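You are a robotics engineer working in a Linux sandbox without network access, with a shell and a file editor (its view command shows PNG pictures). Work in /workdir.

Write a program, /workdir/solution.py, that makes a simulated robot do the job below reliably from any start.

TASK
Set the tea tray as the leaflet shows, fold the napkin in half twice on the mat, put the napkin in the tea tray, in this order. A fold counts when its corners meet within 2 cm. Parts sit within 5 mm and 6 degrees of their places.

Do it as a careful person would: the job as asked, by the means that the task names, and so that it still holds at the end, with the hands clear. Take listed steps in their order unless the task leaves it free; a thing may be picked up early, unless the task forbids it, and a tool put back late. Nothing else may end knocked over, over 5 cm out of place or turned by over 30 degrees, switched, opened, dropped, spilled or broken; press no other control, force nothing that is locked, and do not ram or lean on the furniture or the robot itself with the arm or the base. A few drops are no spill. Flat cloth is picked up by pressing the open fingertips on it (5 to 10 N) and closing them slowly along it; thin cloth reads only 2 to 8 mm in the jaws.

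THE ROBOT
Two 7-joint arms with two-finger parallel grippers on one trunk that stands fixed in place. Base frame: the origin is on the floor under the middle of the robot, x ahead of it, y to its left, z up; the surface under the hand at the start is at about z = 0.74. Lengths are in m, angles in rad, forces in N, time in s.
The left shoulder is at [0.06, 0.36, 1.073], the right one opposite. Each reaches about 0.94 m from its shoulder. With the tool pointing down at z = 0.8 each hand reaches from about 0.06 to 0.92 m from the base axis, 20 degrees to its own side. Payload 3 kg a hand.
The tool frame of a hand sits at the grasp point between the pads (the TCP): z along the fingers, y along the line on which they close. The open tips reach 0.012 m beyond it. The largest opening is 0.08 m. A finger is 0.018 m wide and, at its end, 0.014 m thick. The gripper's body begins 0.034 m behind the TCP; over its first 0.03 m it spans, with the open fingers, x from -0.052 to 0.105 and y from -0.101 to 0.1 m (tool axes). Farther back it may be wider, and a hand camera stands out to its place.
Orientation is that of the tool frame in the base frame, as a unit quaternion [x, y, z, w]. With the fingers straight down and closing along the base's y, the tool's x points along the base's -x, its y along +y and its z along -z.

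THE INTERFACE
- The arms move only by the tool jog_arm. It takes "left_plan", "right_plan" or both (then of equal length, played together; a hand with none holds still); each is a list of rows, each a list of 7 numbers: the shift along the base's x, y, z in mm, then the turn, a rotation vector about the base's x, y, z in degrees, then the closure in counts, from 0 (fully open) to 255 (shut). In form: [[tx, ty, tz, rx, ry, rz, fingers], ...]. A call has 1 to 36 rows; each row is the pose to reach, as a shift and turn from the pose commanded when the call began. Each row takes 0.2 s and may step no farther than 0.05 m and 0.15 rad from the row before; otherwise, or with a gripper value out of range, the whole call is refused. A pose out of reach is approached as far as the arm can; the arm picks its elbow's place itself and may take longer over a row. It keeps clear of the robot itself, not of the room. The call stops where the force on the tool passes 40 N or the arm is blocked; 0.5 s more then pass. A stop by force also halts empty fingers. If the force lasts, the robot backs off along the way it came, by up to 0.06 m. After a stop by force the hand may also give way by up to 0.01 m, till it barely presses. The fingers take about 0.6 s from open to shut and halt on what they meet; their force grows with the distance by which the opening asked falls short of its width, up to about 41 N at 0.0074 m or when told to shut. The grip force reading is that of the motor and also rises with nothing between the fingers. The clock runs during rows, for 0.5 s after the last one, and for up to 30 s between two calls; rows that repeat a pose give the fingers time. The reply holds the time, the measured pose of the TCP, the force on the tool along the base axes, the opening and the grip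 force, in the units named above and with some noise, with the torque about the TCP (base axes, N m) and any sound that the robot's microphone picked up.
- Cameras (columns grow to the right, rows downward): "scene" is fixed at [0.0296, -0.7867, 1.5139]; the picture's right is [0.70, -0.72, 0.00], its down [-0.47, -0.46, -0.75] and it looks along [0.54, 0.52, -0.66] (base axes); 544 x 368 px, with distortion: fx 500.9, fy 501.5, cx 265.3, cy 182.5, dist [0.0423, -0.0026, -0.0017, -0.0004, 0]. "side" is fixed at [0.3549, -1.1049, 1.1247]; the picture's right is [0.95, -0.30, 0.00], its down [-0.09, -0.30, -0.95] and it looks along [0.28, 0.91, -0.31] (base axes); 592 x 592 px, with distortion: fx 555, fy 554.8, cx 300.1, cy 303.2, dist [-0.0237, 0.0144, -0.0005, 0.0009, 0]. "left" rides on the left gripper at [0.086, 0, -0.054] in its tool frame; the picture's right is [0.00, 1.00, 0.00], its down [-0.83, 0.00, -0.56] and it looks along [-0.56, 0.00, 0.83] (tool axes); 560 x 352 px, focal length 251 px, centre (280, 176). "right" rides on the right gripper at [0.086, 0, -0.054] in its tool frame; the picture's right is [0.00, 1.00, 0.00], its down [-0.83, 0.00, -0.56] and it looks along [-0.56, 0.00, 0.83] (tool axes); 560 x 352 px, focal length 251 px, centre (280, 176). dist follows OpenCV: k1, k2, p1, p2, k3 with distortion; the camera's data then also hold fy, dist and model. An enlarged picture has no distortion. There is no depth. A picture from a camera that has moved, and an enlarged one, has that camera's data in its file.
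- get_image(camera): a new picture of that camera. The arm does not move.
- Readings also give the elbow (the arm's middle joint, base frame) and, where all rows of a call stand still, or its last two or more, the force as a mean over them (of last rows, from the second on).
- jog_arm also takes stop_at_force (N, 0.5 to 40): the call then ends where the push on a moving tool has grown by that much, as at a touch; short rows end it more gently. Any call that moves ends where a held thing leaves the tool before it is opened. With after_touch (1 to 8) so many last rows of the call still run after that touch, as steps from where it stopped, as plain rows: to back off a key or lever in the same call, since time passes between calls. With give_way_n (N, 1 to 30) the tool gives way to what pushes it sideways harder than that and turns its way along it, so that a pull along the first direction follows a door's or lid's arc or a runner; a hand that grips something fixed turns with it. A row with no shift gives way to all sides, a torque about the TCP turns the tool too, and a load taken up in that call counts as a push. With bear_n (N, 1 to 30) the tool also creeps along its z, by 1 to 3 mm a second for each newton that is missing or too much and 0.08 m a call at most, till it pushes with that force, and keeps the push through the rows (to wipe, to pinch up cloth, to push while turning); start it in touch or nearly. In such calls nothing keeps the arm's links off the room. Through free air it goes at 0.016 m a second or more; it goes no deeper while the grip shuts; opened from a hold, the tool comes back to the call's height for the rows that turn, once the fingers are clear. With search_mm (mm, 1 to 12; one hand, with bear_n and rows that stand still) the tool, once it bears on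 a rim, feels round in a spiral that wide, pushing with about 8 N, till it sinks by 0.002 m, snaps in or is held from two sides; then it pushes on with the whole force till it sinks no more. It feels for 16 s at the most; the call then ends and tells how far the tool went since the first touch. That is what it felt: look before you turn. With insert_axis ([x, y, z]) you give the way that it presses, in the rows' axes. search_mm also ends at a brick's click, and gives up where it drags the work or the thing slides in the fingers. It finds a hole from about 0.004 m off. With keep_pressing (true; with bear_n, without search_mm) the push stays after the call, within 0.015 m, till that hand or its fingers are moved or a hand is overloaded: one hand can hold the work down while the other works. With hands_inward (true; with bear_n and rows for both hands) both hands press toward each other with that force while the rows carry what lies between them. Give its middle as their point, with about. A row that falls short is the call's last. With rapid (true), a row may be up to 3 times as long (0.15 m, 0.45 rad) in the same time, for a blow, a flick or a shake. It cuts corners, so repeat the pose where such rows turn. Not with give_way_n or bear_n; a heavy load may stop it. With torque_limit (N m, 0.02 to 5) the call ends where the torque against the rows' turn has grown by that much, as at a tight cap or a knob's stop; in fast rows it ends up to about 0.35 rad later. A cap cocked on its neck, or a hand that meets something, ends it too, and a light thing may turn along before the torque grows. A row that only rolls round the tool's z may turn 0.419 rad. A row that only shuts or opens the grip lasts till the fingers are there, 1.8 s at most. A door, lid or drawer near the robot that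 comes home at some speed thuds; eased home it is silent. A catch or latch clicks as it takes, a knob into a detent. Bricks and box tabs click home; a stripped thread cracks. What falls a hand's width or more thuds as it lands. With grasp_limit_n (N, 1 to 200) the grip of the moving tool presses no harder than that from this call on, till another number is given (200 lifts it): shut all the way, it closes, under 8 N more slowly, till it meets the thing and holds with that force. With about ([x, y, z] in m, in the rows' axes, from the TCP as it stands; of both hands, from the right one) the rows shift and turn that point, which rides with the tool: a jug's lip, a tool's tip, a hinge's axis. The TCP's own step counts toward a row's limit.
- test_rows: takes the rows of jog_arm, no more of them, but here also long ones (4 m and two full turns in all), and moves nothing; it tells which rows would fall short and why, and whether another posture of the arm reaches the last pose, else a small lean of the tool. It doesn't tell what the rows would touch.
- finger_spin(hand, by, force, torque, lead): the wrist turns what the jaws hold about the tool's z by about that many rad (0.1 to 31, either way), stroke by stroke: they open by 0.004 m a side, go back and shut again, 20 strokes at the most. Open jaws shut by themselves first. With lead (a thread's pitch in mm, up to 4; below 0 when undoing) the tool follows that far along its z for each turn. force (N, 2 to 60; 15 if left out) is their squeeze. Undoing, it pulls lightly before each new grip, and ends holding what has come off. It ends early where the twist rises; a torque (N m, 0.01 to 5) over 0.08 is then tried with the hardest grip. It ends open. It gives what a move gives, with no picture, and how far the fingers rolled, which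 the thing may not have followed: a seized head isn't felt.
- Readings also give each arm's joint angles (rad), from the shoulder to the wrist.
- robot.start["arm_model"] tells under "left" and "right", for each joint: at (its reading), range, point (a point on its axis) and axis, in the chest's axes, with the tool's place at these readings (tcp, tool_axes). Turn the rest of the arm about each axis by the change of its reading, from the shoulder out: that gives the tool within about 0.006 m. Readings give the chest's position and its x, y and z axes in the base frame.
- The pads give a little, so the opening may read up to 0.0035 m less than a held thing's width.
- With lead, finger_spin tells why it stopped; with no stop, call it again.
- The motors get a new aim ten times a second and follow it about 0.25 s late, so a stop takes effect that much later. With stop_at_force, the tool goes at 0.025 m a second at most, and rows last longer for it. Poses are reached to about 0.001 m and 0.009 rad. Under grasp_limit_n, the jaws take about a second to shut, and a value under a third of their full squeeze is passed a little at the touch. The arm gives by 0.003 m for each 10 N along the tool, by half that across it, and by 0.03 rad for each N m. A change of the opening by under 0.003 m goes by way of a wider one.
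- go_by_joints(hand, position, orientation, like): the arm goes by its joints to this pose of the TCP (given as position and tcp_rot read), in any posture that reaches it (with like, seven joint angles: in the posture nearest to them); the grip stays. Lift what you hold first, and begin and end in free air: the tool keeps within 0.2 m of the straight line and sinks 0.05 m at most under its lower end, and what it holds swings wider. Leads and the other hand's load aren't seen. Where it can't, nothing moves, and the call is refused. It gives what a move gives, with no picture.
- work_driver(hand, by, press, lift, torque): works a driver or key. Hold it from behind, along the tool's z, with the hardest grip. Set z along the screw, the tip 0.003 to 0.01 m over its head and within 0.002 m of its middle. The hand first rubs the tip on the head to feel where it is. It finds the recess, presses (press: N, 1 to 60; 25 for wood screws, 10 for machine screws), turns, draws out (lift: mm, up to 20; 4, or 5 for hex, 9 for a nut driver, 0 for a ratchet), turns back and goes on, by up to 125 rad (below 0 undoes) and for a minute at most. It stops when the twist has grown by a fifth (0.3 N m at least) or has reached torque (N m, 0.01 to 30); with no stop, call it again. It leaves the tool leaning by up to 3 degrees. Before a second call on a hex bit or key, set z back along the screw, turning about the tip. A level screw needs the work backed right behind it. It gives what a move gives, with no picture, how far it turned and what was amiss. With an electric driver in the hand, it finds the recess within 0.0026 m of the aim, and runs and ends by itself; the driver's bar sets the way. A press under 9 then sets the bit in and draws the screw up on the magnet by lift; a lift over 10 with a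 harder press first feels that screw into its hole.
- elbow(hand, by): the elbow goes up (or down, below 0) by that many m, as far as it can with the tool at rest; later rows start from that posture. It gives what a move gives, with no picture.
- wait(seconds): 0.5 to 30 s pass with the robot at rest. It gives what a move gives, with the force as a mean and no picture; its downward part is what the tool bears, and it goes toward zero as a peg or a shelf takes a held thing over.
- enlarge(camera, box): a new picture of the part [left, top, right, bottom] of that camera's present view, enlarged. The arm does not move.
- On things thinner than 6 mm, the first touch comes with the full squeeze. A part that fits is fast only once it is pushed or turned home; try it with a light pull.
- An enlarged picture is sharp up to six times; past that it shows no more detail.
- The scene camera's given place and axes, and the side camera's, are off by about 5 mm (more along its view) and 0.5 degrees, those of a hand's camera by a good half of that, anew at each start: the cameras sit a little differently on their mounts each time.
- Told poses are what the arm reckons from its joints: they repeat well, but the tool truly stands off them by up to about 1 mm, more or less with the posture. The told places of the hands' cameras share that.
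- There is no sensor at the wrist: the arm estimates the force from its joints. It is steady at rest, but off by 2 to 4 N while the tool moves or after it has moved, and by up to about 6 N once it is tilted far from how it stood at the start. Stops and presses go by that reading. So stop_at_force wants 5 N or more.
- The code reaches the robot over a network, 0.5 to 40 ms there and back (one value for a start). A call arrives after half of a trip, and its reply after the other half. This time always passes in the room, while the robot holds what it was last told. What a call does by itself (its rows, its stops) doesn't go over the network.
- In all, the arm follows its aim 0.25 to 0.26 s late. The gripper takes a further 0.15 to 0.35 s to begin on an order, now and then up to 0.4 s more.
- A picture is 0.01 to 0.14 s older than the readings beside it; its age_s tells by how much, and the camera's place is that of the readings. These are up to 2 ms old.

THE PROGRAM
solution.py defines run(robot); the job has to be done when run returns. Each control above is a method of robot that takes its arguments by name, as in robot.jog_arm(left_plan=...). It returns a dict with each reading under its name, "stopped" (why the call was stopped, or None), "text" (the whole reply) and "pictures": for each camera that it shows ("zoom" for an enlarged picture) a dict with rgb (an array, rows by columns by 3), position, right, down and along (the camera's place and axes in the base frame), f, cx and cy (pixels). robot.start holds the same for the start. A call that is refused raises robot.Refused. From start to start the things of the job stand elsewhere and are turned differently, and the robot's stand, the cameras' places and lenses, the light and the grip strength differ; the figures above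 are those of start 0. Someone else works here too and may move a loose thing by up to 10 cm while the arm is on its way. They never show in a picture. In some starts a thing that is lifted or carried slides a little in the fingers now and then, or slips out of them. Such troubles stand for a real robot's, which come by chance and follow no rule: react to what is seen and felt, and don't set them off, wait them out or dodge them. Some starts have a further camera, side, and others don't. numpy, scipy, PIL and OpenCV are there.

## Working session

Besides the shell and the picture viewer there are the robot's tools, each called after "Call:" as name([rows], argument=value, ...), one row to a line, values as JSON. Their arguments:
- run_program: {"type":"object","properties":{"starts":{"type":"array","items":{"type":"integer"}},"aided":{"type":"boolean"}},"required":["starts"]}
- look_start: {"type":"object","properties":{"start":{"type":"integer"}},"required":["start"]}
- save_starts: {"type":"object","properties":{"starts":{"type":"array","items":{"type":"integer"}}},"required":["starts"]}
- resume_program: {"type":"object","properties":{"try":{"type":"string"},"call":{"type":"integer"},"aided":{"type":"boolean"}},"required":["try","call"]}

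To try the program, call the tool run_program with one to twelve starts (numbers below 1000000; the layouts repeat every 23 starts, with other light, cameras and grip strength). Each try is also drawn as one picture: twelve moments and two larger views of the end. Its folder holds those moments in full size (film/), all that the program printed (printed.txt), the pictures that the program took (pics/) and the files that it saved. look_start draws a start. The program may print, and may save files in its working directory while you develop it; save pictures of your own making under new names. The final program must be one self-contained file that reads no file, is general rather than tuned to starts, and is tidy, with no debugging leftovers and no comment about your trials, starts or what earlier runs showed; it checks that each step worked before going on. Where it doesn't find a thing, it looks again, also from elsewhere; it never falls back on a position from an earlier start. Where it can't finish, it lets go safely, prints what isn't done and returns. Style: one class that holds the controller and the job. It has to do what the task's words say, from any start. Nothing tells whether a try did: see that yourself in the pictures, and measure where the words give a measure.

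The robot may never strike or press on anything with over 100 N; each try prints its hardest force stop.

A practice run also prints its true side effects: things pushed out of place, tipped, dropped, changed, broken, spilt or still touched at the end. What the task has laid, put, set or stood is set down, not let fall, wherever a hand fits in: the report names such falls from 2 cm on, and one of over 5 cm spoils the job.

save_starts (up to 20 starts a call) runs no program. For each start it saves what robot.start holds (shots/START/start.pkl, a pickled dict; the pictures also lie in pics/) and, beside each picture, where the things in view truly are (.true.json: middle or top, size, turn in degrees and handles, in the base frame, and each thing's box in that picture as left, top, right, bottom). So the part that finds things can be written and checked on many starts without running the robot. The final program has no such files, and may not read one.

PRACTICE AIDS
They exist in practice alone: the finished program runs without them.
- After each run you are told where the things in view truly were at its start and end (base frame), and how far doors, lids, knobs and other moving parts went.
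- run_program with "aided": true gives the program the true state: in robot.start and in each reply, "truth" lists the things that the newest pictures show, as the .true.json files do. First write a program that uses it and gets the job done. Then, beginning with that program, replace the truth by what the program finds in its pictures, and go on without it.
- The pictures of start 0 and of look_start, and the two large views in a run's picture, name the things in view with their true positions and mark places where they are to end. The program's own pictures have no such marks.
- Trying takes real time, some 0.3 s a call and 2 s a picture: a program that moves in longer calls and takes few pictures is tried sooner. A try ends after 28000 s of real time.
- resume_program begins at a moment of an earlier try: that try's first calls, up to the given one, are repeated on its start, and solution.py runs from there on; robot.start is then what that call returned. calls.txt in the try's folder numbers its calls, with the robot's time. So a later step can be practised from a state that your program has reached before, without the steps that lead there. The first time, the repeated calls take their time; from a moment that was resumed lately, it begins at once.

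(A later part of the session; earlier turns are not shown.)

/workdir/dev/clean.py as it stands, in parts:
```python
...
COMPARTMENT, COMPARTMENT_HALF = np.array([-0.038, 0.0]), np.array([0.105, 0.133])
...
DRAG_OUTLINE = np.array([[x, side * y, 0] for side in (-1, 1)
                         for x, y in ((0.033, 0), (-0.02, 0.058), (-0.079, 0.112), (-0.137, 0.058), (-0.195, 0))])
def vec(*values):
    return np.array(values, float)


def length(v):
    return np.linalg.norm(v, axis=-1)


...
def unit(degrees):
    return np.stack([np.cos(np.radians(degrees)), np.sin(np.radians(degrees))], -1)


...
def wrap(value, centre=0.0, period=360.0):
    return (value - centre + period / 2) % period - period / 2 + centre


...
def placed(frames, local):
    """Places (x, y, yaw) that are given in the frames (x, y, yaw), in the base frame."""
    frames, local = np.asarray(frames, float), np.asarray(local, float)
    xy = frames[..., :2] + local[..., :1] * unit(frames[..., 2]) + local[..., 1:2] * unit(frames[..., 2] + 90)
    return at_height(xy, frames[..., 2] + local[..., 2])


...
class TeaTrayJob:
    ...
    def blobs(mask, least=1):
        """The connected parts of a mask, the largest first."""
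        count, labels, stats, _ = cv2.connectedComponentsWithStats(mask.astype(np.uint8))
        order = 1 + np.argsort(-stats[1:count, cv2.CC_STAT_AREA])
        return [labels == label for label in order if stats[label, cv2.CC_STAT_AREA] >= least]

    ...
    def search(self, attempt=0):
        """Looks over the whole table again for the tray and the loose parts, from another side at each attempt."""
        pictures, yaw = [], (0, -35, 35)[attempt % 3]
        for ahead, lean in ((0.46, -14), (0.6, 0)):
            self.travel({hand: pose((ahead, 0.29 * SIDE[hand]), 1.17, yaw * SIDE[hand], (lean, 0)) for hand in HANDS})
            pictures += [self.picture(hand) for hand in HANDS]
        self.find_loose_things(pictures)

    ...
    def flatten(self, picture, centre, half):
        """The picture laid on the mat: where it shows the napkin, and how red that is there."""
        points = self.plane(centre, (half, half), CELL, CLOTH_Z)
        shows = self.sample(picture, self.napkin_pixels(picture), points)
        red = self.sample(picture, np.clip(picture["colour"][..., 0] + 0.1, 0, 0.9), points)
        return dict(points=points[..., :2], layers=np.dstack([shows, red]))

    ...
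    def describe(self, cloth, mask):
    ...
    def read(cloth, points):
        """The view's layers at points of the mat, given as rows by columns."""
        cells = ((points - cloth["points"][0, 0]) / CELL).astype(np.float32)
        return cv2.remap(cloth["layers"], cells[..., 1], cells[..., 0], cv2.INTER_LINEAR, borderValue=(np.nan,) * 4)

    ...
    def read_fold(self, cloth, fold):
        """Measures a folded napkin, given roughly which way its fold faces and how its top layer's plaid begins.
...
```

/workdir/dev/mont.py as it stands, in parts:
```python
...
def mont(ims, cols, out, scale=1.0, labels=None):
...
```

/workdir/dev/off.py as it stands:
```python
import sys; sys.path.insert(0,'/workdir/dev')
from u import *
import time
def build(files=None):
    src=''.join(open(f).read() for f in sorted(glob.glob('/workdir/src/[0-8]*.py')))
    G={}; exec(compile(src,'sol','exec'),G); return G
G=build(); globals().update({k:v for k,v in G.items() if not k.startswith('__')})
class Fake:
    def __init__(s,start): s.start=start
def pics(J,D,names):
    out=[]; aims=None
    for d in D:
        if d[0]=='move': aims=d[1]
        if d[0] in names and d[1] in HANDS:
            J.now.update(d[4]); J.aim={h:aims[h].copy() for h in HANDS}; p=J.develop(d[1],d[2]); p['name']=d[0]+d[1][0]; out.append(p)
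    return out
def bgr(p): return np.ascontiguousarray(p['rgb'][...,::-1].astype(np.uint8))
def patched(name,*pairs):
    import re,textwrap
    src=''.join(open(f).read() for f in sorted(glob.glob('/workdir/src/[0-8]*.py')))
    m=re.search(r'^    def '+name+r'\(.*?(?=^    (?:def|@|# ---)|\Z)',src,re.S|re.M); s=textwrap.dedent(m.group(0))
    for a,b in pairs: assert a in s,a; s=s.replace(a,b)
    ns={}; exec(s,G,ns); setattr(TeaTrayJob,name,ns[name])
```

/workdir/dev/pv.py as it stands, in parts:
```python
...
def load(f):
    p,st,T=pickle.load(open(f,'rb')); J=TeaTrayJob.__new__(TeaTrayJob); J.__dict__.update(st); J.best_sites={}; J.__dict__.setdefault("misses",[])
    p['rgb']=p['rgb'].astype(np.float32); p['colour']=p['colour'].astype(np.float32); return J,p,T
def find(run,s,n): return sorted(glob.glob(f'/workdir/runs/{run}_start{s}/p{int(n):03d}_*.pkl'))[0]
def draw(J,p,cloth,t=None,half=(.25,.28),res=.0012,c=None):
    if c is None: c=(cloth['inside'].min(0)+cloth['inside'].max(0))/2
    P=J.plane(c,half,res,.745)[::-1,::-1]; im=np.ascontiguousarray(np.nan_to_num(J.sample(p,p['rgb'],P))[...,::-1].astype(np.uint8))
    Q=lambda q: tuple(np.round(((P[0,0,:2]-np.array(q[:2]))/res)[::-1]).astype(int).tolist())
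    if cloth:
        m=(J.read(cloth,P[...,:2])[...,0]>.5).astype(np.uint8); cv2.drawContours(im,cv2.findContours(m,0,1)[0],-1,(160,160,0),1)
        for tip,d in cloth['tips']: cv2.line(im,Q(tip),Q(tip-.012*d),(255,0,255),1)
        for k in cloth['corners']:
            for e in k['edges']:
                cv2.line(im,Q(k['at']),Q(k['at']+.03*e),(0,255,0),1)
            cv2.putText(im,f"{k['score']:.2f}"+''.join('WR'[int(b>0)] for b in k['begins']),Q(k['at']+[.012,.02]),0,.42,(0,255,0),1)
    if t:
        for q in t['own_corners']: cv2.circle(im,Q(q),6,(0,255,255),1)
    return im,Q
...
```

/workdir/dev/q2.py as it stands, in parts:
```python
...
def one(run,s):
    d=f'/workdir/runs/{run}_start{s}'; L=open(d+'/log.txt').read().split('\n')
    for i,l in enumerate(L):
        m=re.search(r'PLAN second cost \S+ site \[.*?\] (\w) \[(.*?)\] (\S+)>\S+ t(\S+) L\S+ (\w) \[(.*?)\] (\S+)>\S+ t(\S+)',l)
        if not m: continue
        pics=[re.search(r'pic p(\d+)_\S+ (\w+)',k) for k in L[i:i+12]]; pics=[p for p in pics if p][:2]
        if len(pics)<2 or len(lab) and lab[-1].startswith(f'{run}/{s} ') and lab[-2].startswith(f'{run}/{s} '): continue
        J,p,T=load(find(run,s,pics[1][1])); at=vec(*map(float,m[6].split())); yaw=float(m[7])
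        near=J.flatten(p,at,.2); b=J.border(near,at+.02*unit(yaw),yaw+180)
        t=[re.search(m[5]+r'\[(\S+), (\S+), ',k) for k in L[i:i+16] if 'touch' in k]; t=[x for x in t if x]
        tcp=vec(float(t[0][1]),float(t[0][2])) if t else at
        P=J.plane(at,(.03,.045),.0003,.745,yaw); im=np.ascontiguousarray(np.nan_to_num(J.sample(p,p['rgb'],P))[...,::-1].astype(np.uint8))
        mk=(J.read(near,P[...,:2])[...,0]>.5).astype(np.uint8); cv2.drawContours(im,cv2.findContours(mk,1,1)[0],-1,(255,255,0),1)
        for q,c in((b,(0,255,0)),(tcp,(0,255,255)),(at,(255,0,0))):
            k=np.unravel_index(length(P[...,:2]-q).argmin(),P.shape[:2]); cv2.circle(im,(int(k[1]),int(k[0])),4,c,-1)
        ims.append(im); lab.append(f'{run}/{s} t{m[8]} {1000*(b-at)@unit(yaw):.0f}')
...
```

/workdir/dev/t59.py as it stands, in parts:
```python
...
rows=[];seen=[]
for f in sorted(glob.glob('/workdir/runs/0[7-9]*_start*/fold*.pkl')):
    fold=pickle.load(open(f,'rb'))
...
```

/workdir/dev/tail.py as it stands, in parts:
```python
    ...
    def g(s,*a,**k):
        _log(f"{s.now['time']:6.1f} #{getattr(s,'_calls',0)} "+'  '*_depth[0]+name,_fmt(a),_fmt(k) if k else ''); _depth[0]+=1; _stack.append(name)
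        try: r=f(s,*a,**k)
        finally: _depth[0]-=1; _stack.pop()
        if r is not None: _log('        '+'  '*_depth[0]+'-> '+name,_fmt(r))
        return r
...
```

View /workdir/dev/a.png

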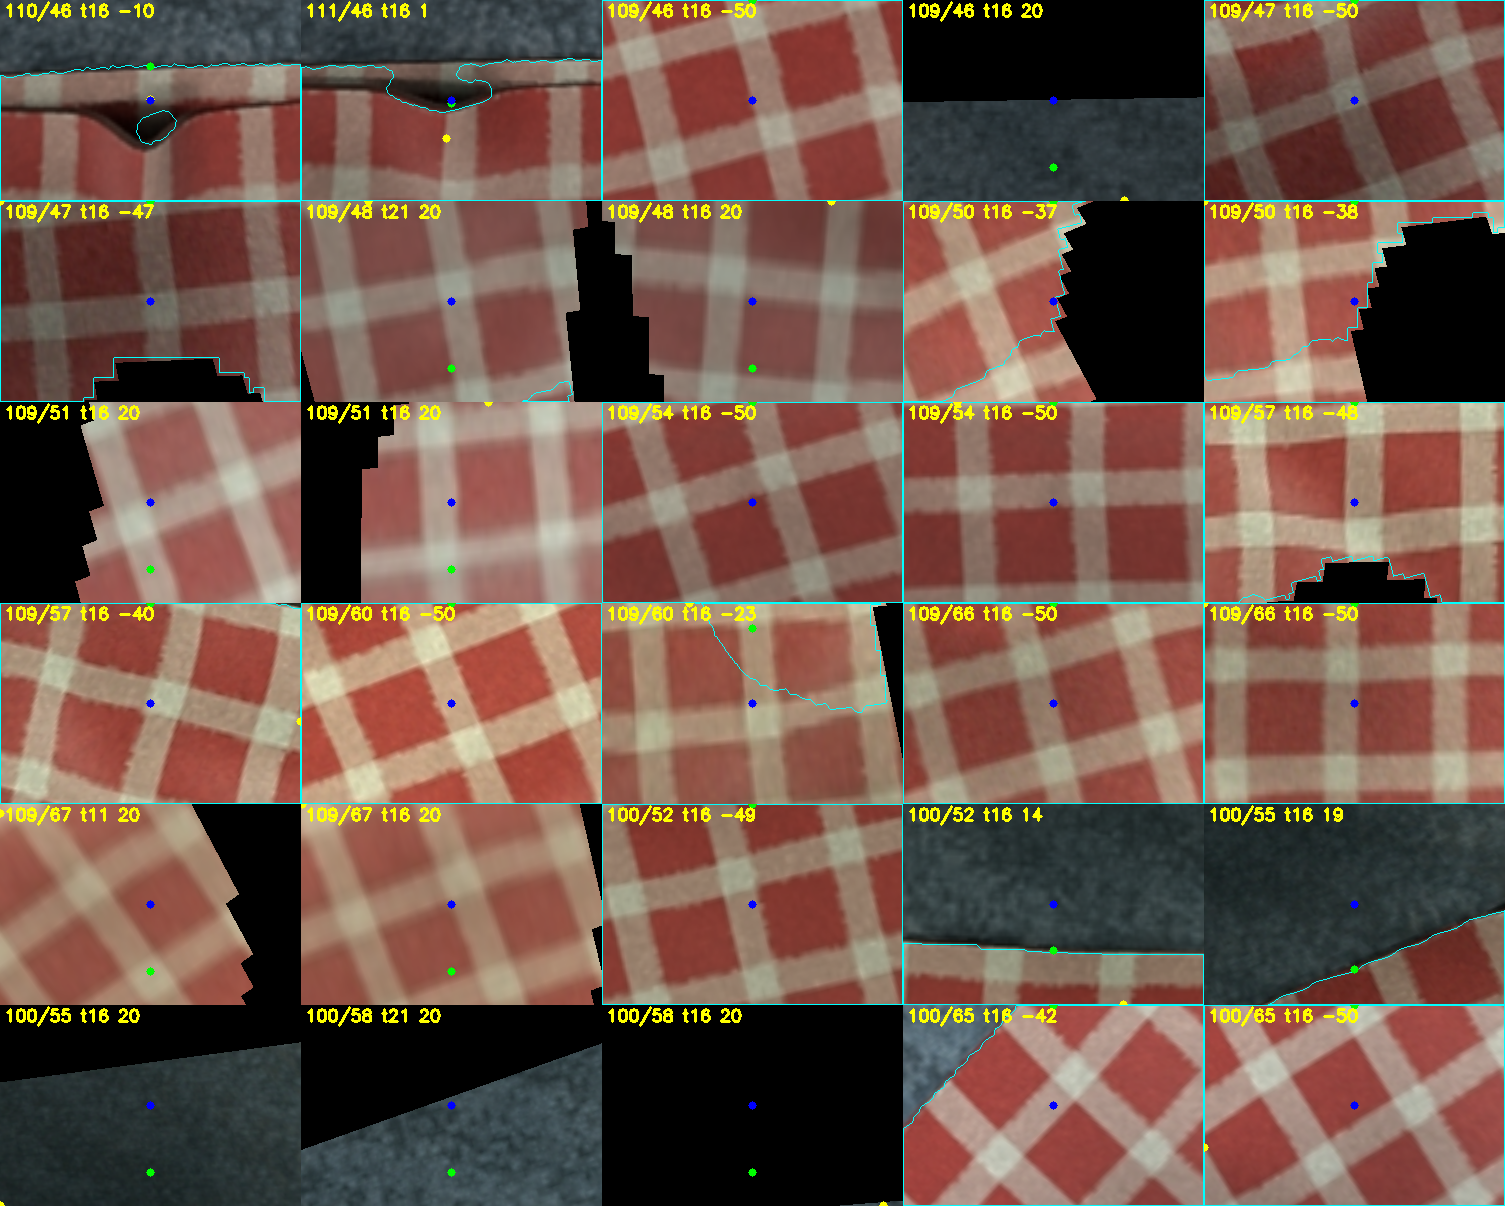

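```bash
cd /workdir/dev; sed -i "s/        if not m: continue/        if not m or not any('lay [second' in k for k in L[max(i-2,0):i]): continue/" q2.py; python3 q2.py; grep -n "def napkin_pixels" -A22 ../src/*.py | cut -d- -f3- | cut -c1-170
```

```text
../src/4_survey.py:140:    def napkin_pixels(self, picture):
        """The pixels that show the napkin: its red checks and the white between them, which the tray's sheen resembles."""
        red, blue, light = np.moveaxis(picture["colour"].astype(np.float32), -1, 0)
        scale = picture["f"] / (picture["position"][2] - MAT_Z)
        checks = (red > 0.55) & (blue > 0.08) & ~self.leaflet_pixels(picture)
        near = self.morph(checks, cv2.MORPH_DILATE, np.ceil(0.016 * scale))
        weight, level = (cv2.GaussianBlur(checks * layer, (0, 0), 0.008 * scale) for layer in (1.0, red + light))
        tray = self.covered(picture, at_height(self.outline(self.tray, TRAY_HALF, 2)[0], TRAY_RIM_Z))
        bright = red + light + tray * (3 * blue - 0.76) > level / (weight + 1e-6) - 0.3
        cloth = checks | (near & bright & (blue > 0.13) & (red - 0.5 * blue > -0.37))
        return self.morph(self.morph(cloth, cv2.MORPH_CLOSE, np.ceil(0.002 * scale)), cv2.MORPH_OPEN, np.ceil(0.002 * scale))

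    def find_tray(self, pictures):
        """Looks for the tray anywhere on the table."""
        step = 0.005
        points = self.plane(self.table.mean(0), (self.table[1] - self.table[0]) / 2 + 0.05, step, POCKET_RIM_Z)
        colours = self.overhead(pictures, points)
        red, blue = colours[..., 0], colours[..., 1]
        brown = (red > -0.03) & (red < 0.45) & (blue > -0.5) & ((red + blue > 0.11) | (red > 0.15))
        evidence = self.share(brown, colours) - 0.4 * np.isfinite(red).any(0)
        offsets = self.plane(vec(0, 0), (0.22, 0.22), step, 0)[..., :2]
        guesses = []
        for angle in range(0, 90, 4):
```

View /workdir/dev/a.png

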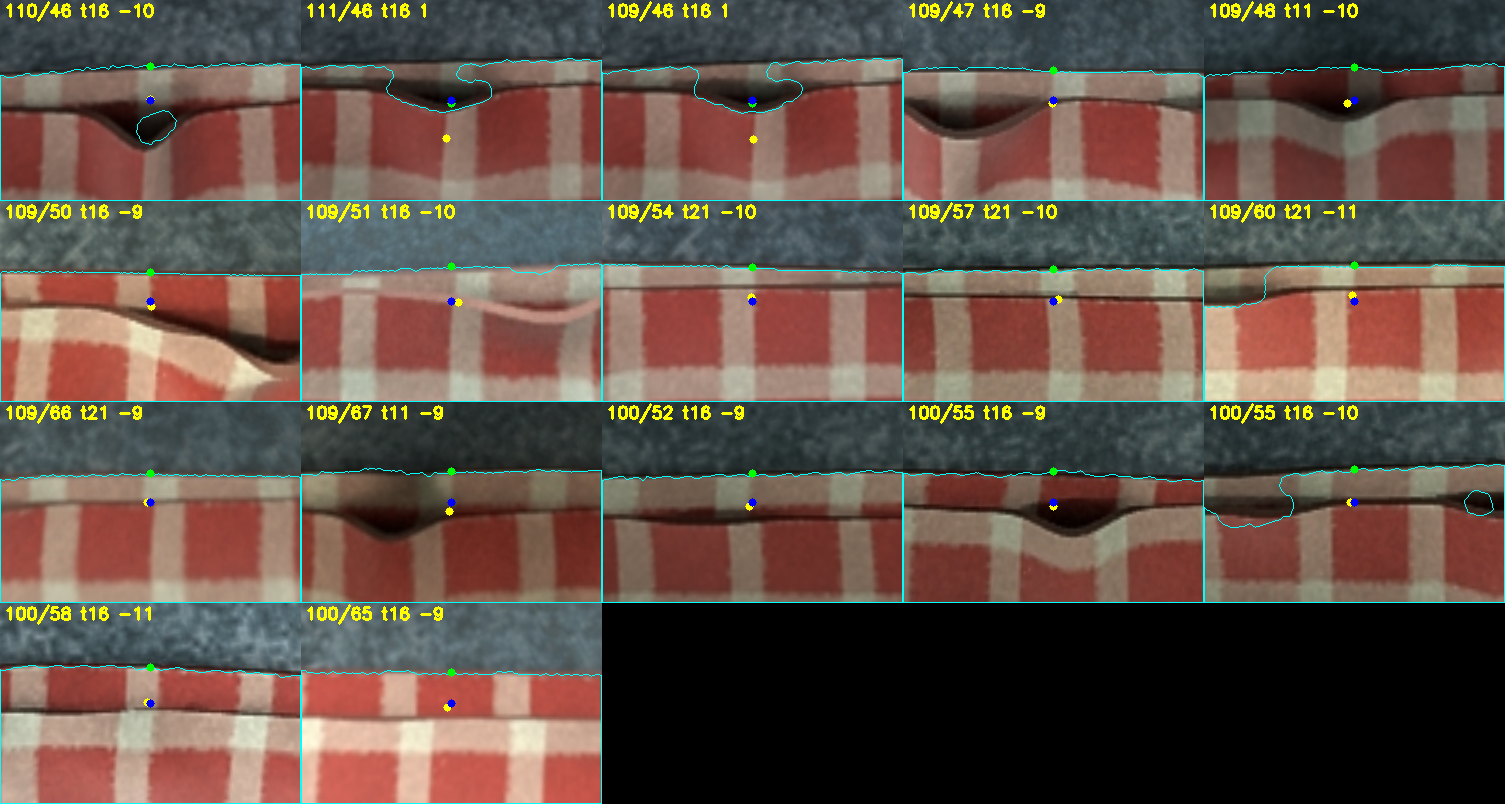

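```bash
cd /workdir/dev; cat > q3.py <<'EOF'
from pv import *
import re
for run,ss in (('110',[46]),('109',[46,47,48,50,51,54,57,60,66,67]),('100',[52,55,58,65])):
  for s in ss:
    d=f'/workdir/runs/{run}_start{s}'; out=[]
    for f in sorted(glob.glob(d+'/fold*.pkl')):
        fold=pickle.load(open(f,'rb'))
        if fold['long']<.2: break
        J,p,T=load(find(run,s,f[-7:-4])); C=np.array(T['napkin']['own_corners'])[:,:2]
        c=J.flatten(p,vec(*T['napkin']['centre'][:2]),.4); sh=c['layers'][...,0]; pc=J.blobs(sh>.5,1500)
        c=J.describe(c,ndimage.binary_fill_holes(pc[0]))
        if J.read_fold(c,fold): g=1000*fold['gaps']; out.append(f"sh{(-g[:,0]).round().astype(int).tolist()} a{g[0,1]:.0f},{g[2,1]:.0f} L{1000*length(fold['tops'][0]-fold['tops'][2]):.0f}")
    print(run,s,' | '.join(out).replace(', ',','))
EOF
python3 q3.py
cat > q4.py <<'EOF'
import re,glob,sys,collections
R=collections.defaultdict(list)
for r in sys.argv[1:]:
  for d in sorted(glob.glob(f'/workdir/runs/{r}_*')):
    last=None; seq=[]
    for l in open(d+'/log.txt'):
        m=re.search(r' lay \[(\w+),',l)
        if m: name=m[1]
        if '-> lay <plan True>' in l: last=name; seq.append([name])
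        m=re.search(r'LOOK p\d+ area (\S+).*\[(\d+) (\d+)\]',l)
        if m and last: seq[-1]+=[float(m[1]),max(int(m[2]),int(m[3]))]; last=None
    for a,b in zip(seq,seq[1:]):
        if len(a)>1 and len(b)>1: R[a[0]].append(f'{a[2]}>{b[0][:2]}{b[1]:.2f}'.replace('0.','.'))
for k in('rope','triangle'): print(k,' '.join(sorted(R[k])))
EOF
python3 q4.py 109; python3 q4.py 098 100
```

```text
110 46 sh[4,6,0] a4,-2 L331 | sh[6,13,2] a5,-2 L325
109 46 sh[1,0,-1] a-1,-1 L338 | sh[4,6,0] a3,-2 L330
109 47 sh[1,1,1] a0,0 L339 | sh[0,4,4] a1,-0 L330 | sh[0,8,6] a1,-2 L325
109 48 sh[0,-2,-1] a-1,1 L338 | sh[-1,-1,-1] a-0,1 L340 | sh[0,1,-1] a4,1 L332 | sh[1,12,0] a10,-1 L322 | sh[3,8,0] a1,-2 L332
109 50 sh[-2,0,0] a2,-3 L335 | sh[-2,5,1] a2,-4 L323 | sh[0,9,3] a2,-7 L319
109 51 sh[1,1,0] a2,-0 L339 | sh[2,5,0] a3,0 L330
109 54 sh[1,1,1] a-1,-3 L339 | sh[1,6,3] a0,-3 L332
109 57 sh[-1,-1,0] a6,1 L334 | sh[3,10,0] a15,-1 L323 | sh[3,7,0] a4,-1 L333
109 60 sh[1,1,0] a0,1 L340 | sh[2,7,0] a2,-2 L332
109 66 sh[0,0,0] a0,-0 L338 | sh[0,9,5] a1,-2 L330
109 67 sh[-1,0,-2] a-1,-2 L339 | sh[0,1,-1] a-0,-4 L329 | sh[7,13,0] a3,-9 L320 | sh[7,12,2] a3,-3 L328
100 52 sh[33,23,19] a-1,-3 L339 | sh[9,17,19] a-0,-2 L335 | sh[9,12,7] a1,-2 L335
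100 55 sh[28,28,27] a0,-7 L327 | sh[9,19,27] a-0,-39 L301 | sh[-1,0,-5] a-0,-3 L335 | sh[-1,1,4] a20,-2 L339 | sh[0,0,1] a2,-2 L339 | sh[-1,10,5] a5,-1 L328
100 58 sh[24,10,-1] a-2,0 L338 | sh[23,9,-1] a-3,0 L338 | sh[22,11,-2] a-1,-3 L335 | sh[22,10,-2] a-1,-3 L336 | sh[17,15,2] a1,2 L337 | sh[9,14,2] a2,2 L334 | sh[9,11,0] a3,2 L334
100 65 sh[27,22,21] a0,-3 L333 | sh[9,16,19] a-1,-4 L337 | sh[9,11,7] a-1,-4 L335
rope 186>ro.29 233>ro.28 243>ro.40 258>ro.33 285>ro.47 292>ro.35 294>ro.32 298>ro.42 309>ro.35 317>ro.29 317>ro.35 320>ro.40 321>ro.46 324>ro.46 345>ro.22 350>ro.38 351>ro.37 351>ro.40 352>ro.22 355>ro.28 355>ro.32 362>ro.47 363>ro.45 374>ro.19 376>ro.38 378>ro.37 381>ro.41 384>sh.48 385>tr.58 387>ro.34 387>ro.34 389>ro.32 392>ro.30 392>ro.32 392>ro.48 392>tr.40 392>tr.46 393>tr.47 397>tr.43 408>tr.42 412>tr.51 413>ro.32 414>tr.69 415>tr.51 418>tr.48 422>tr.49 426>sh.66 427>tr.36 427>tr.46 429>tr.38 430>tr.46 430>tr.51 438>tr.48 444>sh.50 456>tr.45 456>tr.46
triangle 339>sh.61 357>ro.25 386>ro.34 397>sh.86 405>sh.38 406>ro.36 414>sh.76 415>sh.76 416>sh.74 416>sq.61 422>ro.31 423>sq.99 424>sh.68 426>sh.83 428>sh.52 432>sq.96 437>sh.77 448>sh.70 450>tr.35 452>sh.70 463>sh.63
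rope 200>ro.32 229>ro.24 255>ro.19 257>ro.38 273>ro.37 291>ro.53 294>ro.35 298>ro.38 300>ro.33 306>ro.28 306>ro.31 313>ro.31 313>ro.34 318>ro.32 320>ro.27 321>ro.33 322>ro.41 323>ro.35 326>ro.32 328>ro.31 328>ro.39 330>sh.59 334>ro.26 337>ro.62 337>tr.34 340>ro.28 340>ro.31 340>sh.33 344>sh.28 347>ro.36 348>ro.27 350>ro.30 350>ro.35 350>ro.37 354>ro.32 359>ro.33 368>ro.39 369>sh.28 370>ro.31 373>ro.35 377>ro.44 381>ro.33 383>ro.42 390>sh.71 392>sh.47 402>ro.33 406>tr.38 407>sh.64 410>tr.44 410>tr.46 411>sh.67 426>tr.45 430>tr.49 434>sh.48 435>sh.63 436>tr.46 437>sh.33 437>sh.80 439>ro.45 439>tr.52 440>sh.66 440>tr.46 444>sh.40 444>tr.46 445>sh.66 446>tr.47 448>tr.48 450>tr.49 453>tr.48 455>sh.80 455>sh.92 455>tr.51 460>tr.40 462>tr.39 462>tr.43 463>sh.68 470>tr.42 470>tr.45
triangle 317>sh.84 323>sh.84 328>sh.64 331>sh.65 346>sh.74 380>sh.45 389>sh.84 400>sh.82 417>sh.89 417>sh.90 422>sh.92 424>sh.79 425>sh.71 430>sh.82 431>sh.43 432>sh.79 434>sh.82 446>sh.57 454>sh.83
```

```bash
cd /workdir/dev; cat > q5.py <<'EOF'
from pv import *
import re
ims=[];lab=[]
for a in sys.argv[1:]:
    run,s=a.split(':'); L=open(f'/workdir/runs/{run}_start{s}/log.txt').read().split('\n'); stow=False; plan=None
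    for l in L:
        if ' stow ' in l and '->' not in l: stow=True
        if '-> stow' in l: stow=False
        m=re.search(r'PLAN drag cost (\S+) from \[(.*?)\] site \[(.*?)\] yaw (\S+)',l)
        if m and stow: plan=m
        m=re.search(r'LOOK p(\d+)',l)
        if m and plan:
            J,p,T=load(find(run,s,m[1])); site=vec(*eval(plan[3])); c=placed(J.tray,(*COMPARTMENT,0))[:2]
            im,Q=draw(J,p,None,T['napkin'],(.18,.18),.0011,c)
            o=placed(site,DRAG_OUTLINE)[:,:2]; o=np.r_[o[:5],o[5:][::-1]]
            cv2.polylines(im,[np.array([Q(q) for q in o])],True,(0,255,0),1)
            g=vec(*eval(plan[2])); cv2.arrowedLine(im,Q(g),Q(g+.05*unit(g[2])),(255,0,0),2)
            b=placed(placed(J.tray,(*COMPARTMENT,0)),[(x*COMPARTMENT_HALF[0],y*COMPARTMENT_HALF[1],0) for x,y in((1,1),(1,-1),(-1,-1),(-1,1))])
            cv2.polylines(im,[np.array([Q(q) for q in b])],True,(255,255,0),1)
            ims.append(im); lab.append(f'{run}/{s} c{plan[1]} {plan[4]} t{wrap(site[2]-J.tray[2]):.0f}'); plan=None
mont(ims,4,'/workdir/dev/a.png',1.0,lab)
EOF
python3 q5.py 109:{47,51,54,57,60,66,67} 100:{52,55,58,65}
```

```text
Traceback (most recent call last):
  File "/workdir/dev/q5.py", line 17, in <module>
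    g=vec(*eval(plan[2])); cv2.arrowedLine(im,Q(g),Q(g+.05*unit(g[2])),(255,0,0),2)
                                                     ~^~~~~~~~~~~~~~~
ValueError: operands could not be broadcast together with shapes (3,) (2,) 
```

View /workdir/dev/a.png

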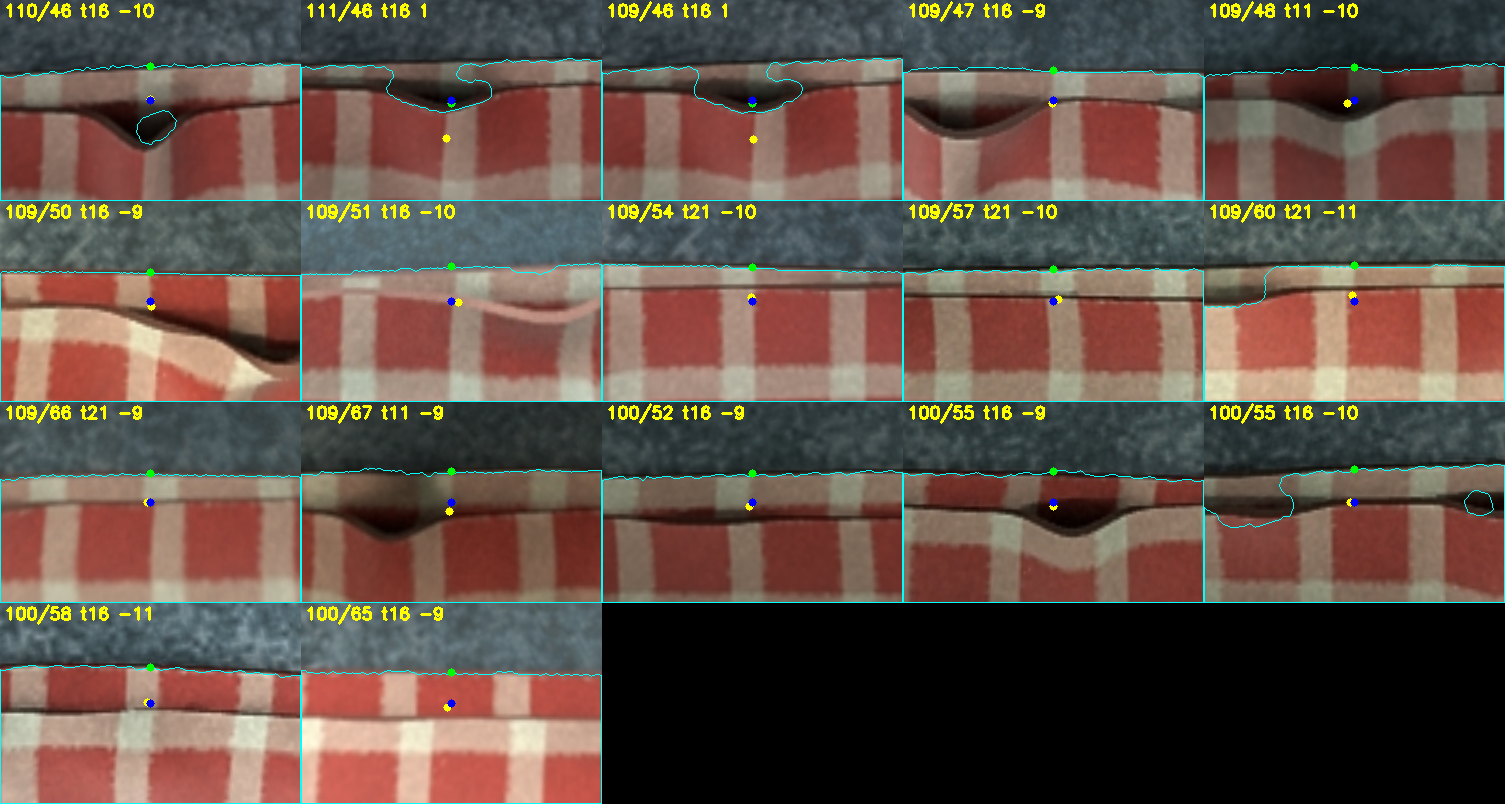

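```bash
cd /workdir/dev; sed -i 's/Q(g+.05\*unit/Q(g[:2]+.05*unit/' q5.py; python3 q5.py 109:{47,51,54,57,60,66,67} 100:{52,55,58,65}
```

```text
(no output)
```

View /workdir/dev/a.png

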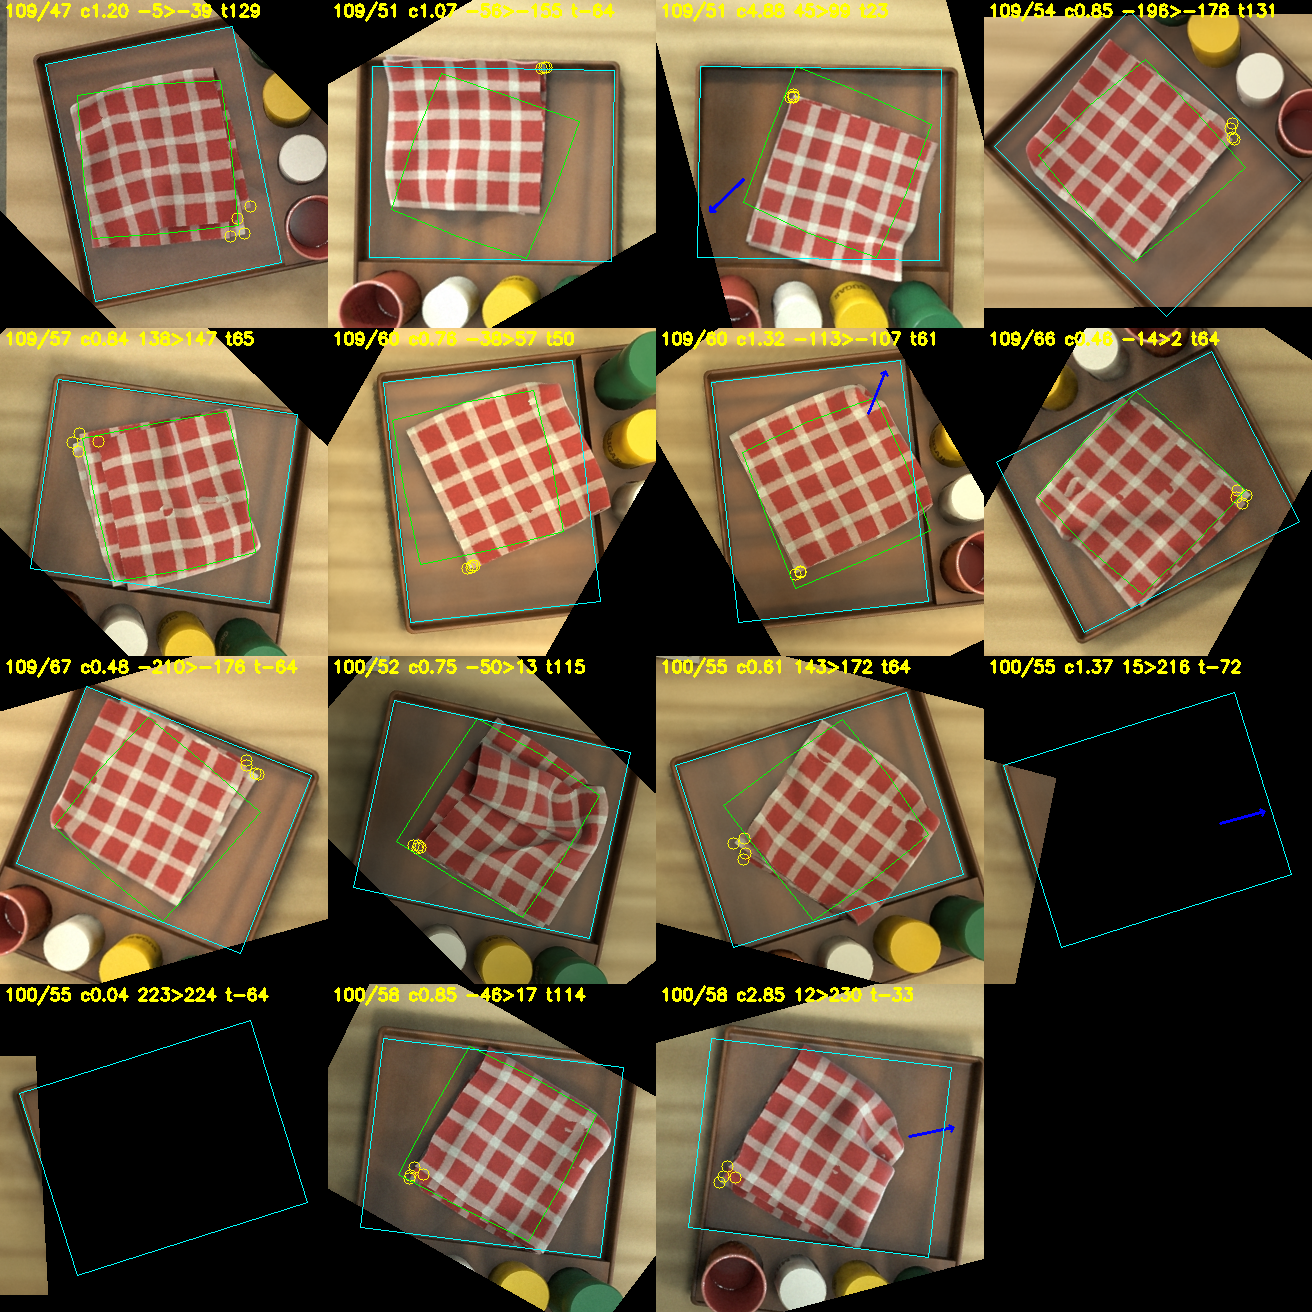

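```bash
cd /workdir/dev; for s in 47 57; do awk '/ stow /{f=1} /reopen/{f=0} f' ../runs/109_start$s/log.txt | grep -E "stroke \[|FOLD|look_at_tray" | sed -E 's/ +/ /g' | cut -c1-170; echo; done; grep -E "look_at_tray|-> pinch|^ +\. .*(force|stopped|touch)" ../runs/109_start47/log.txt | grep -v touch | cut -c1-200 | tail -20;  cat ../src/5_tins.py | head -120
```

```text
 700.2 #339 look_at_tray [] 
 pic p064_stow_look_at_tray left 
 -> look_at_tray <pic>
 FOLD dists [16, 17, 19, 22, 30, 40] z[4, 12, 5, 4] open 0.27 mid [0.675, 0.496]
 735.2 #353 stroke [[[[0.6331, 0.4386], [0.62, 0.4229]]]] 
 FOLD dists [16, 17, 18, 22, 30, 40] z[4, 12, 5, 4] open 0.27 mid [0.663, 0.482]
 744.9 #360 stroke [[[[0.6211, 0.4243], [0.6078, 0.4099]]]] 
 FOLD dists [15, 18, 18, 22, 31, 40] z[4, 12, 5, 4] open 0.27 mid [0.651, 0.467]
 756.8 #368 stroke [[[[0.6109, 0.4088], [0.5971, 0.3958]]]] 
 FOLD dists [13, 13, 19, 21, 34, 39] z[4, 16, 5, 3] open 0.26 mid [0.637, 0.457]
 774.1 #376 stroke [[[[0.5981, 0.3963], [0.5866, 0.3937]]]] 
 FOLD dists [6, 18, 19, 25, 30, 38] z[4, 21, 5, 3] open 0.26 mid [0.633, 0.456]
 788.1 #383 stroke [[[[0.6352, 0.4024], [0.645, 0.4035]]]] 
 FOLD dists [9, 14, 20, 21, 30, 39] z[5, 14, 5, 4] open 0.26 mid [0.639, 0.457]

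 686.9 #342 look_at_tray [] 
 pic p067_stow_look_at_tray right 
 -> look_at_tray <pic>
 FOLD dists [12, 12, 20, 23, 25, 28] z[5, 6, 7, 4] open 0.27 mid [0.585, -0.41]
 720.0 #357 stroke [[[[0.6241, -0.3615], [0.626, -0.34]]]] 
 FOLD dists [11, 13, 20, 22, 24, 27] z[5, 6, 7, 4] open 0.27 mid [0.588, -0.391]
 733.1 #364 stroke [[[[0.6271, -0.3403], [0.6287, -0.3202]]]] 
 FOLD dists [2, 13, 15, 16, 16, 18] z[13, 17, 8, 4] open 0.26 mid [0.591, -0.373]
 746.0 #371 stroke [[[[0.6281, -0.3199], [0.6311, -0.3054]]]] 
 FOLD dists [6, 10, 11, 16, 21, 26] z[25, 29, 14, 13] open 0.26 mid [0.594, -0.363]
 755.9 #378 stroke [[[[0.6315, -0.3074], [0.6362, -0.3029]]]] 
 FOLD dists [3, 11, 12, 15, 24, 26] z[28, 30, 19, 14] open 0.26 mid [0.597, -0.361]
 765.0 #385 look_at_tray [[0.0500, 0]] 
 pic p074_tray_is_set_look_at_tray right 
 -> look_at_tray <pic>

            -> pinch True
            -> pinch True
 700.2 #339   look_at_tray [] 
              pic p064_stow_look_at_tray left 
          -> look_at_tray <pic>
            -> pinch True
            -> pinch True
            -> pinch True
            -> pinch True
            -> pinch True
            -> pinch True
            -> pinch True
            -> pinch True
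              . l[0.6681, -0.0782, 1.1498] F[-0.1, -0.6, -0.4] w0.0 g25.5 stopped in row 17 (left hand): the held thing left the tool; the commanded pose is now the measured one
            -> pinch True
            -> pinch True
            -> pinch True
                . l[0.6612, 0.0685, 0.7635] F[-0.3, -0.6, -2.8] w0.0 g15.4 stopped in row 7 (left hand): the held thing left the tool; the commanded pose is now the measured one
                . l[0.6609, 0.0695, 0.7615] F[0.2, -1.5, -2.8] w0.0 g14.9 stopped in row 7 (left hand): the held thing left the tool; the commanded pose is now the measured one
            -> pinch False
    # ---------------------------------------------------------------- setting the tray

    def set_tray(self):
        for _ in range(3):
            for name in PARTS:
                self.seat(name)
            if self.tray_is_set():
                return
        raise RuntimeError("the parts do not stay in their pockets")

    def seated(self, name):
        return name in self.parts and length(self.parts[name][:2] - self.pocket(name)) < 0.0055

    def tray_is_set(self):
        """Looks at the tray, from more sides if need be; a part that doesn't show in its pocket counts as lost."""
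        unseen = set(PARTS)
        for shift in ((0.05, 0), (0.1, 0.09), (0.1, -0.09)):
            picture = self.look_at_tray(shift)
            sightings = {name: self.find_part(picture, name, self.pocket(name), 0.006) for name in unseen}
            unseen = {name for name, found in sightings.items() if not found or length(found[1][:2] - self.pocket(name)) > 0.0055}
            if not unseen:
                return True
        self.parts = {name: foot for name, foot in self.parts.items() if name not in unseen}
        return False

    def seat(self, name):
        """Brings one part into its pocket, by way of a free spot if the hand at the tray can't reach it."""
        for attempt in range(24):
            if name not in self.parts:
                self.search(attempt)
            elif self.seated(name):
                return
            else:
                hand, target = self.tray_hand, at_height(self.pocket(name), TRAY_FLOOR_Z)
                room, hold, grip = self.plan_carry(hand, name, target)
                far = length(self.parts[name][:2] - SHOULDER[hand][:2]) > 0.74
                if room < 0.003 or (far and abs(hold[1]) > 15) or self.parts[name][1] * SIDE[hand] < -0.26:
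                    target = self.relay_spot(name)
                    options = [(*self.plan_carry(side, name, target), side) for side in HANDS
                               if self.parts[name][1] * SIDE[side] > -0.26]
                    room, hold, grip, hand = max(options, key=lambda option: option[0])
                if room < -0.008:
                    del self.parts[name]
                elif self.pick(hand, name, grip):
                    self.put(hand, name, hold, target)
        raise RuntimeError(f"the {name} is not in its pocket")

    def search(self, attempt=0):
        """Looks over the whole table again for the tray and the loose parts, from another side at each attempt."""
        pictures, yaw = [], (0, -35, 35)[attempt % 3]
        for ahead, lean in ((0.46, -14), (0.6, 0)):
            self.travel({hand: pose((ahead, 0.29 * SIDE[hand]), 1.17, yaw * SIDE[hand], (lean, 0)) for hand in HANDS})
            pictures += [self.picture(hand) for hand in HANDS]
        self.find_loose_things(pictures)

    def look_at_tray(self, shift=(0.0, 0.0)):
        """Finds the tray anew, looking at a point that is shifted from its middle; returns the picture."""
        for attempt in range(3):
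            target = self.tray[:2] + shift @ axes(self.tray[2])
            picture = self.view([self.tray_hand], target, self.outline(self.tray, TRAY_HALF, 4)[0], 0.44, enlarged=False)
            score, place = self.fit_tray(picture, self.tray, 0.006, 2)
            if score > 0.5:
                self.place_tray(place)
            if score > 0.5 or self.find_tray([picture]):
                return picture
            self.search(attempt)
        raise RuntimeError("the tray was not found")

    def grips(self, hand, name, foot, depths, tilts, spare):
        """Grips on the part standing at `foot`, by depth, tilt and yaw, and the room that each leaves."""
        radius, height, _ = PARTS[name]
        depth, tilt, yaw = np.meshgrid(depths, tilts, np.arange(-210, 211, 7.5), indexing="ij")
        poses = pose(foot, foot[2] + height - depth, yaw, tilt[..., None] * unit(yaw), min(80, 2000 * radius + spare))
        room = np.minimum(self.slack({hand: poses}, [name]), self.slack({hand: shifted(poses, z=0.06)}, [name]))
        palm = 0.031 - depth * np.cos(np.radians(tilt)) - radius * abs(np.sin(np.radians(tilt)))
        return poses, np.where(palm > 0.002, np.minimum(room, 0.02), -1)

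    def plan_carry(self, hand, name, target):
        """The hold (depth, tilt) that suits both where the part stands and the target, its room, and the grip."""
        depths, tilts = vec(0.012, 0.016, 0.02), np.arange(-40, 41, 5.0)
        poses, here = self.grips(hand, name, self.parts[name], depths, tilts, 20)
        _, there = self.grips(hand, name, target, depths, tilts, 12)
        yaws = poses[0, 0, :, 3]
        room = np.minimum(here[..., None], there[..., None, :])
        worth = (room + 0.15 * (here[..., None] + there[..., None, :]) + 0.5 * depths[:, None, None, None]
                 - 0.0002 * abs(tilts + 2)[:, None, None]
                 - 1.5e-5 * (abs(yaws[:, None] - yaws) + abs(yaws[:, None] - self.aim[hand][3])))
        best = np.unravel_index(np.argmax(worth), worth.shape)
        return room[best], (depths[best[0]], tilts[best[1]]), poses[best[:3]]

    def relay_spot(self, name):
        """A free and level spot that both hands reach."""
        radius, height, _ = PARTS[name]
        spots = self.plane(self.table.mean(0), (self.table[1] - self.table[0]) / 2 - 0.06, 0.02, TABLE_Z).reshape(-1, 3)
        spots = spots[abs(spots[:, 1]) < 0.23]
        mat_edge = (abs((spots[:, :2] - self.mat[:2]) @ axes(self.mat[2]).T) - self.mat_half).max(1)
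        free = self.room(spots + UP * 0.02, [name]) - radius - 0.025
        if len(self.napkin):
            free = np.minimum(free, length(spots[:, None, :2] - self.napkin).min(1) - radius - 0.025)
        keep = (abs(mat_edge) > radius + 0.006) & (free > -0.015) & (length(spots - self.parts[name]) > 0.04)
        spots, free = spots[keep], free[keep]
        if not len(spots):
            raise RuntimeError("there is no free spot on the table")
        yaws = np.arange(-180, 181, 30)
        poses = pose(spots[:, None], TABLE_Z + height - 0.016, yaws)
        reach = [self.slack({hand: poses}, [name]).max(1) for hand in HANDS]
        far = np.max([length(spots[:, :2] - SHOULDER[hand][:2]) for hand in HANDS], 0)
        worth = np.minimum(free, 0.025) + np.minimum(np.min(reach, 0), 0.02) - 0.03 * abs(far - 0.62)
        spot = spots[np.argmax(worth)]
        return at_height(spot, self.ground(spot[:2]))

    def sight(self, hand, grip, above, z, angle):
        """A pose above the grip from which the camera sees the place under it, at height z, at that angle to the tool."""
        high, tilt = shifted(grip, z=above), grip[4:6] @ unit(grip[3])
        eye = self.turn(high).apply(CAMERA_PLACE)
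        ahead = -eye[:2] @ unit(grip[3]) - (high[2] + eye[2] - z) * np.tan(np.radians(angle + tilt))
        shares = np.linspace(0, 1, 9)
        options = shifted(high, shares[:, None] * ahead * unit(grip[3]))
        return self.within_reach(hand, options[np.argmax(np.minimum(self.slack({hand: options}), 0.008) + 0.01 * shares)])
```

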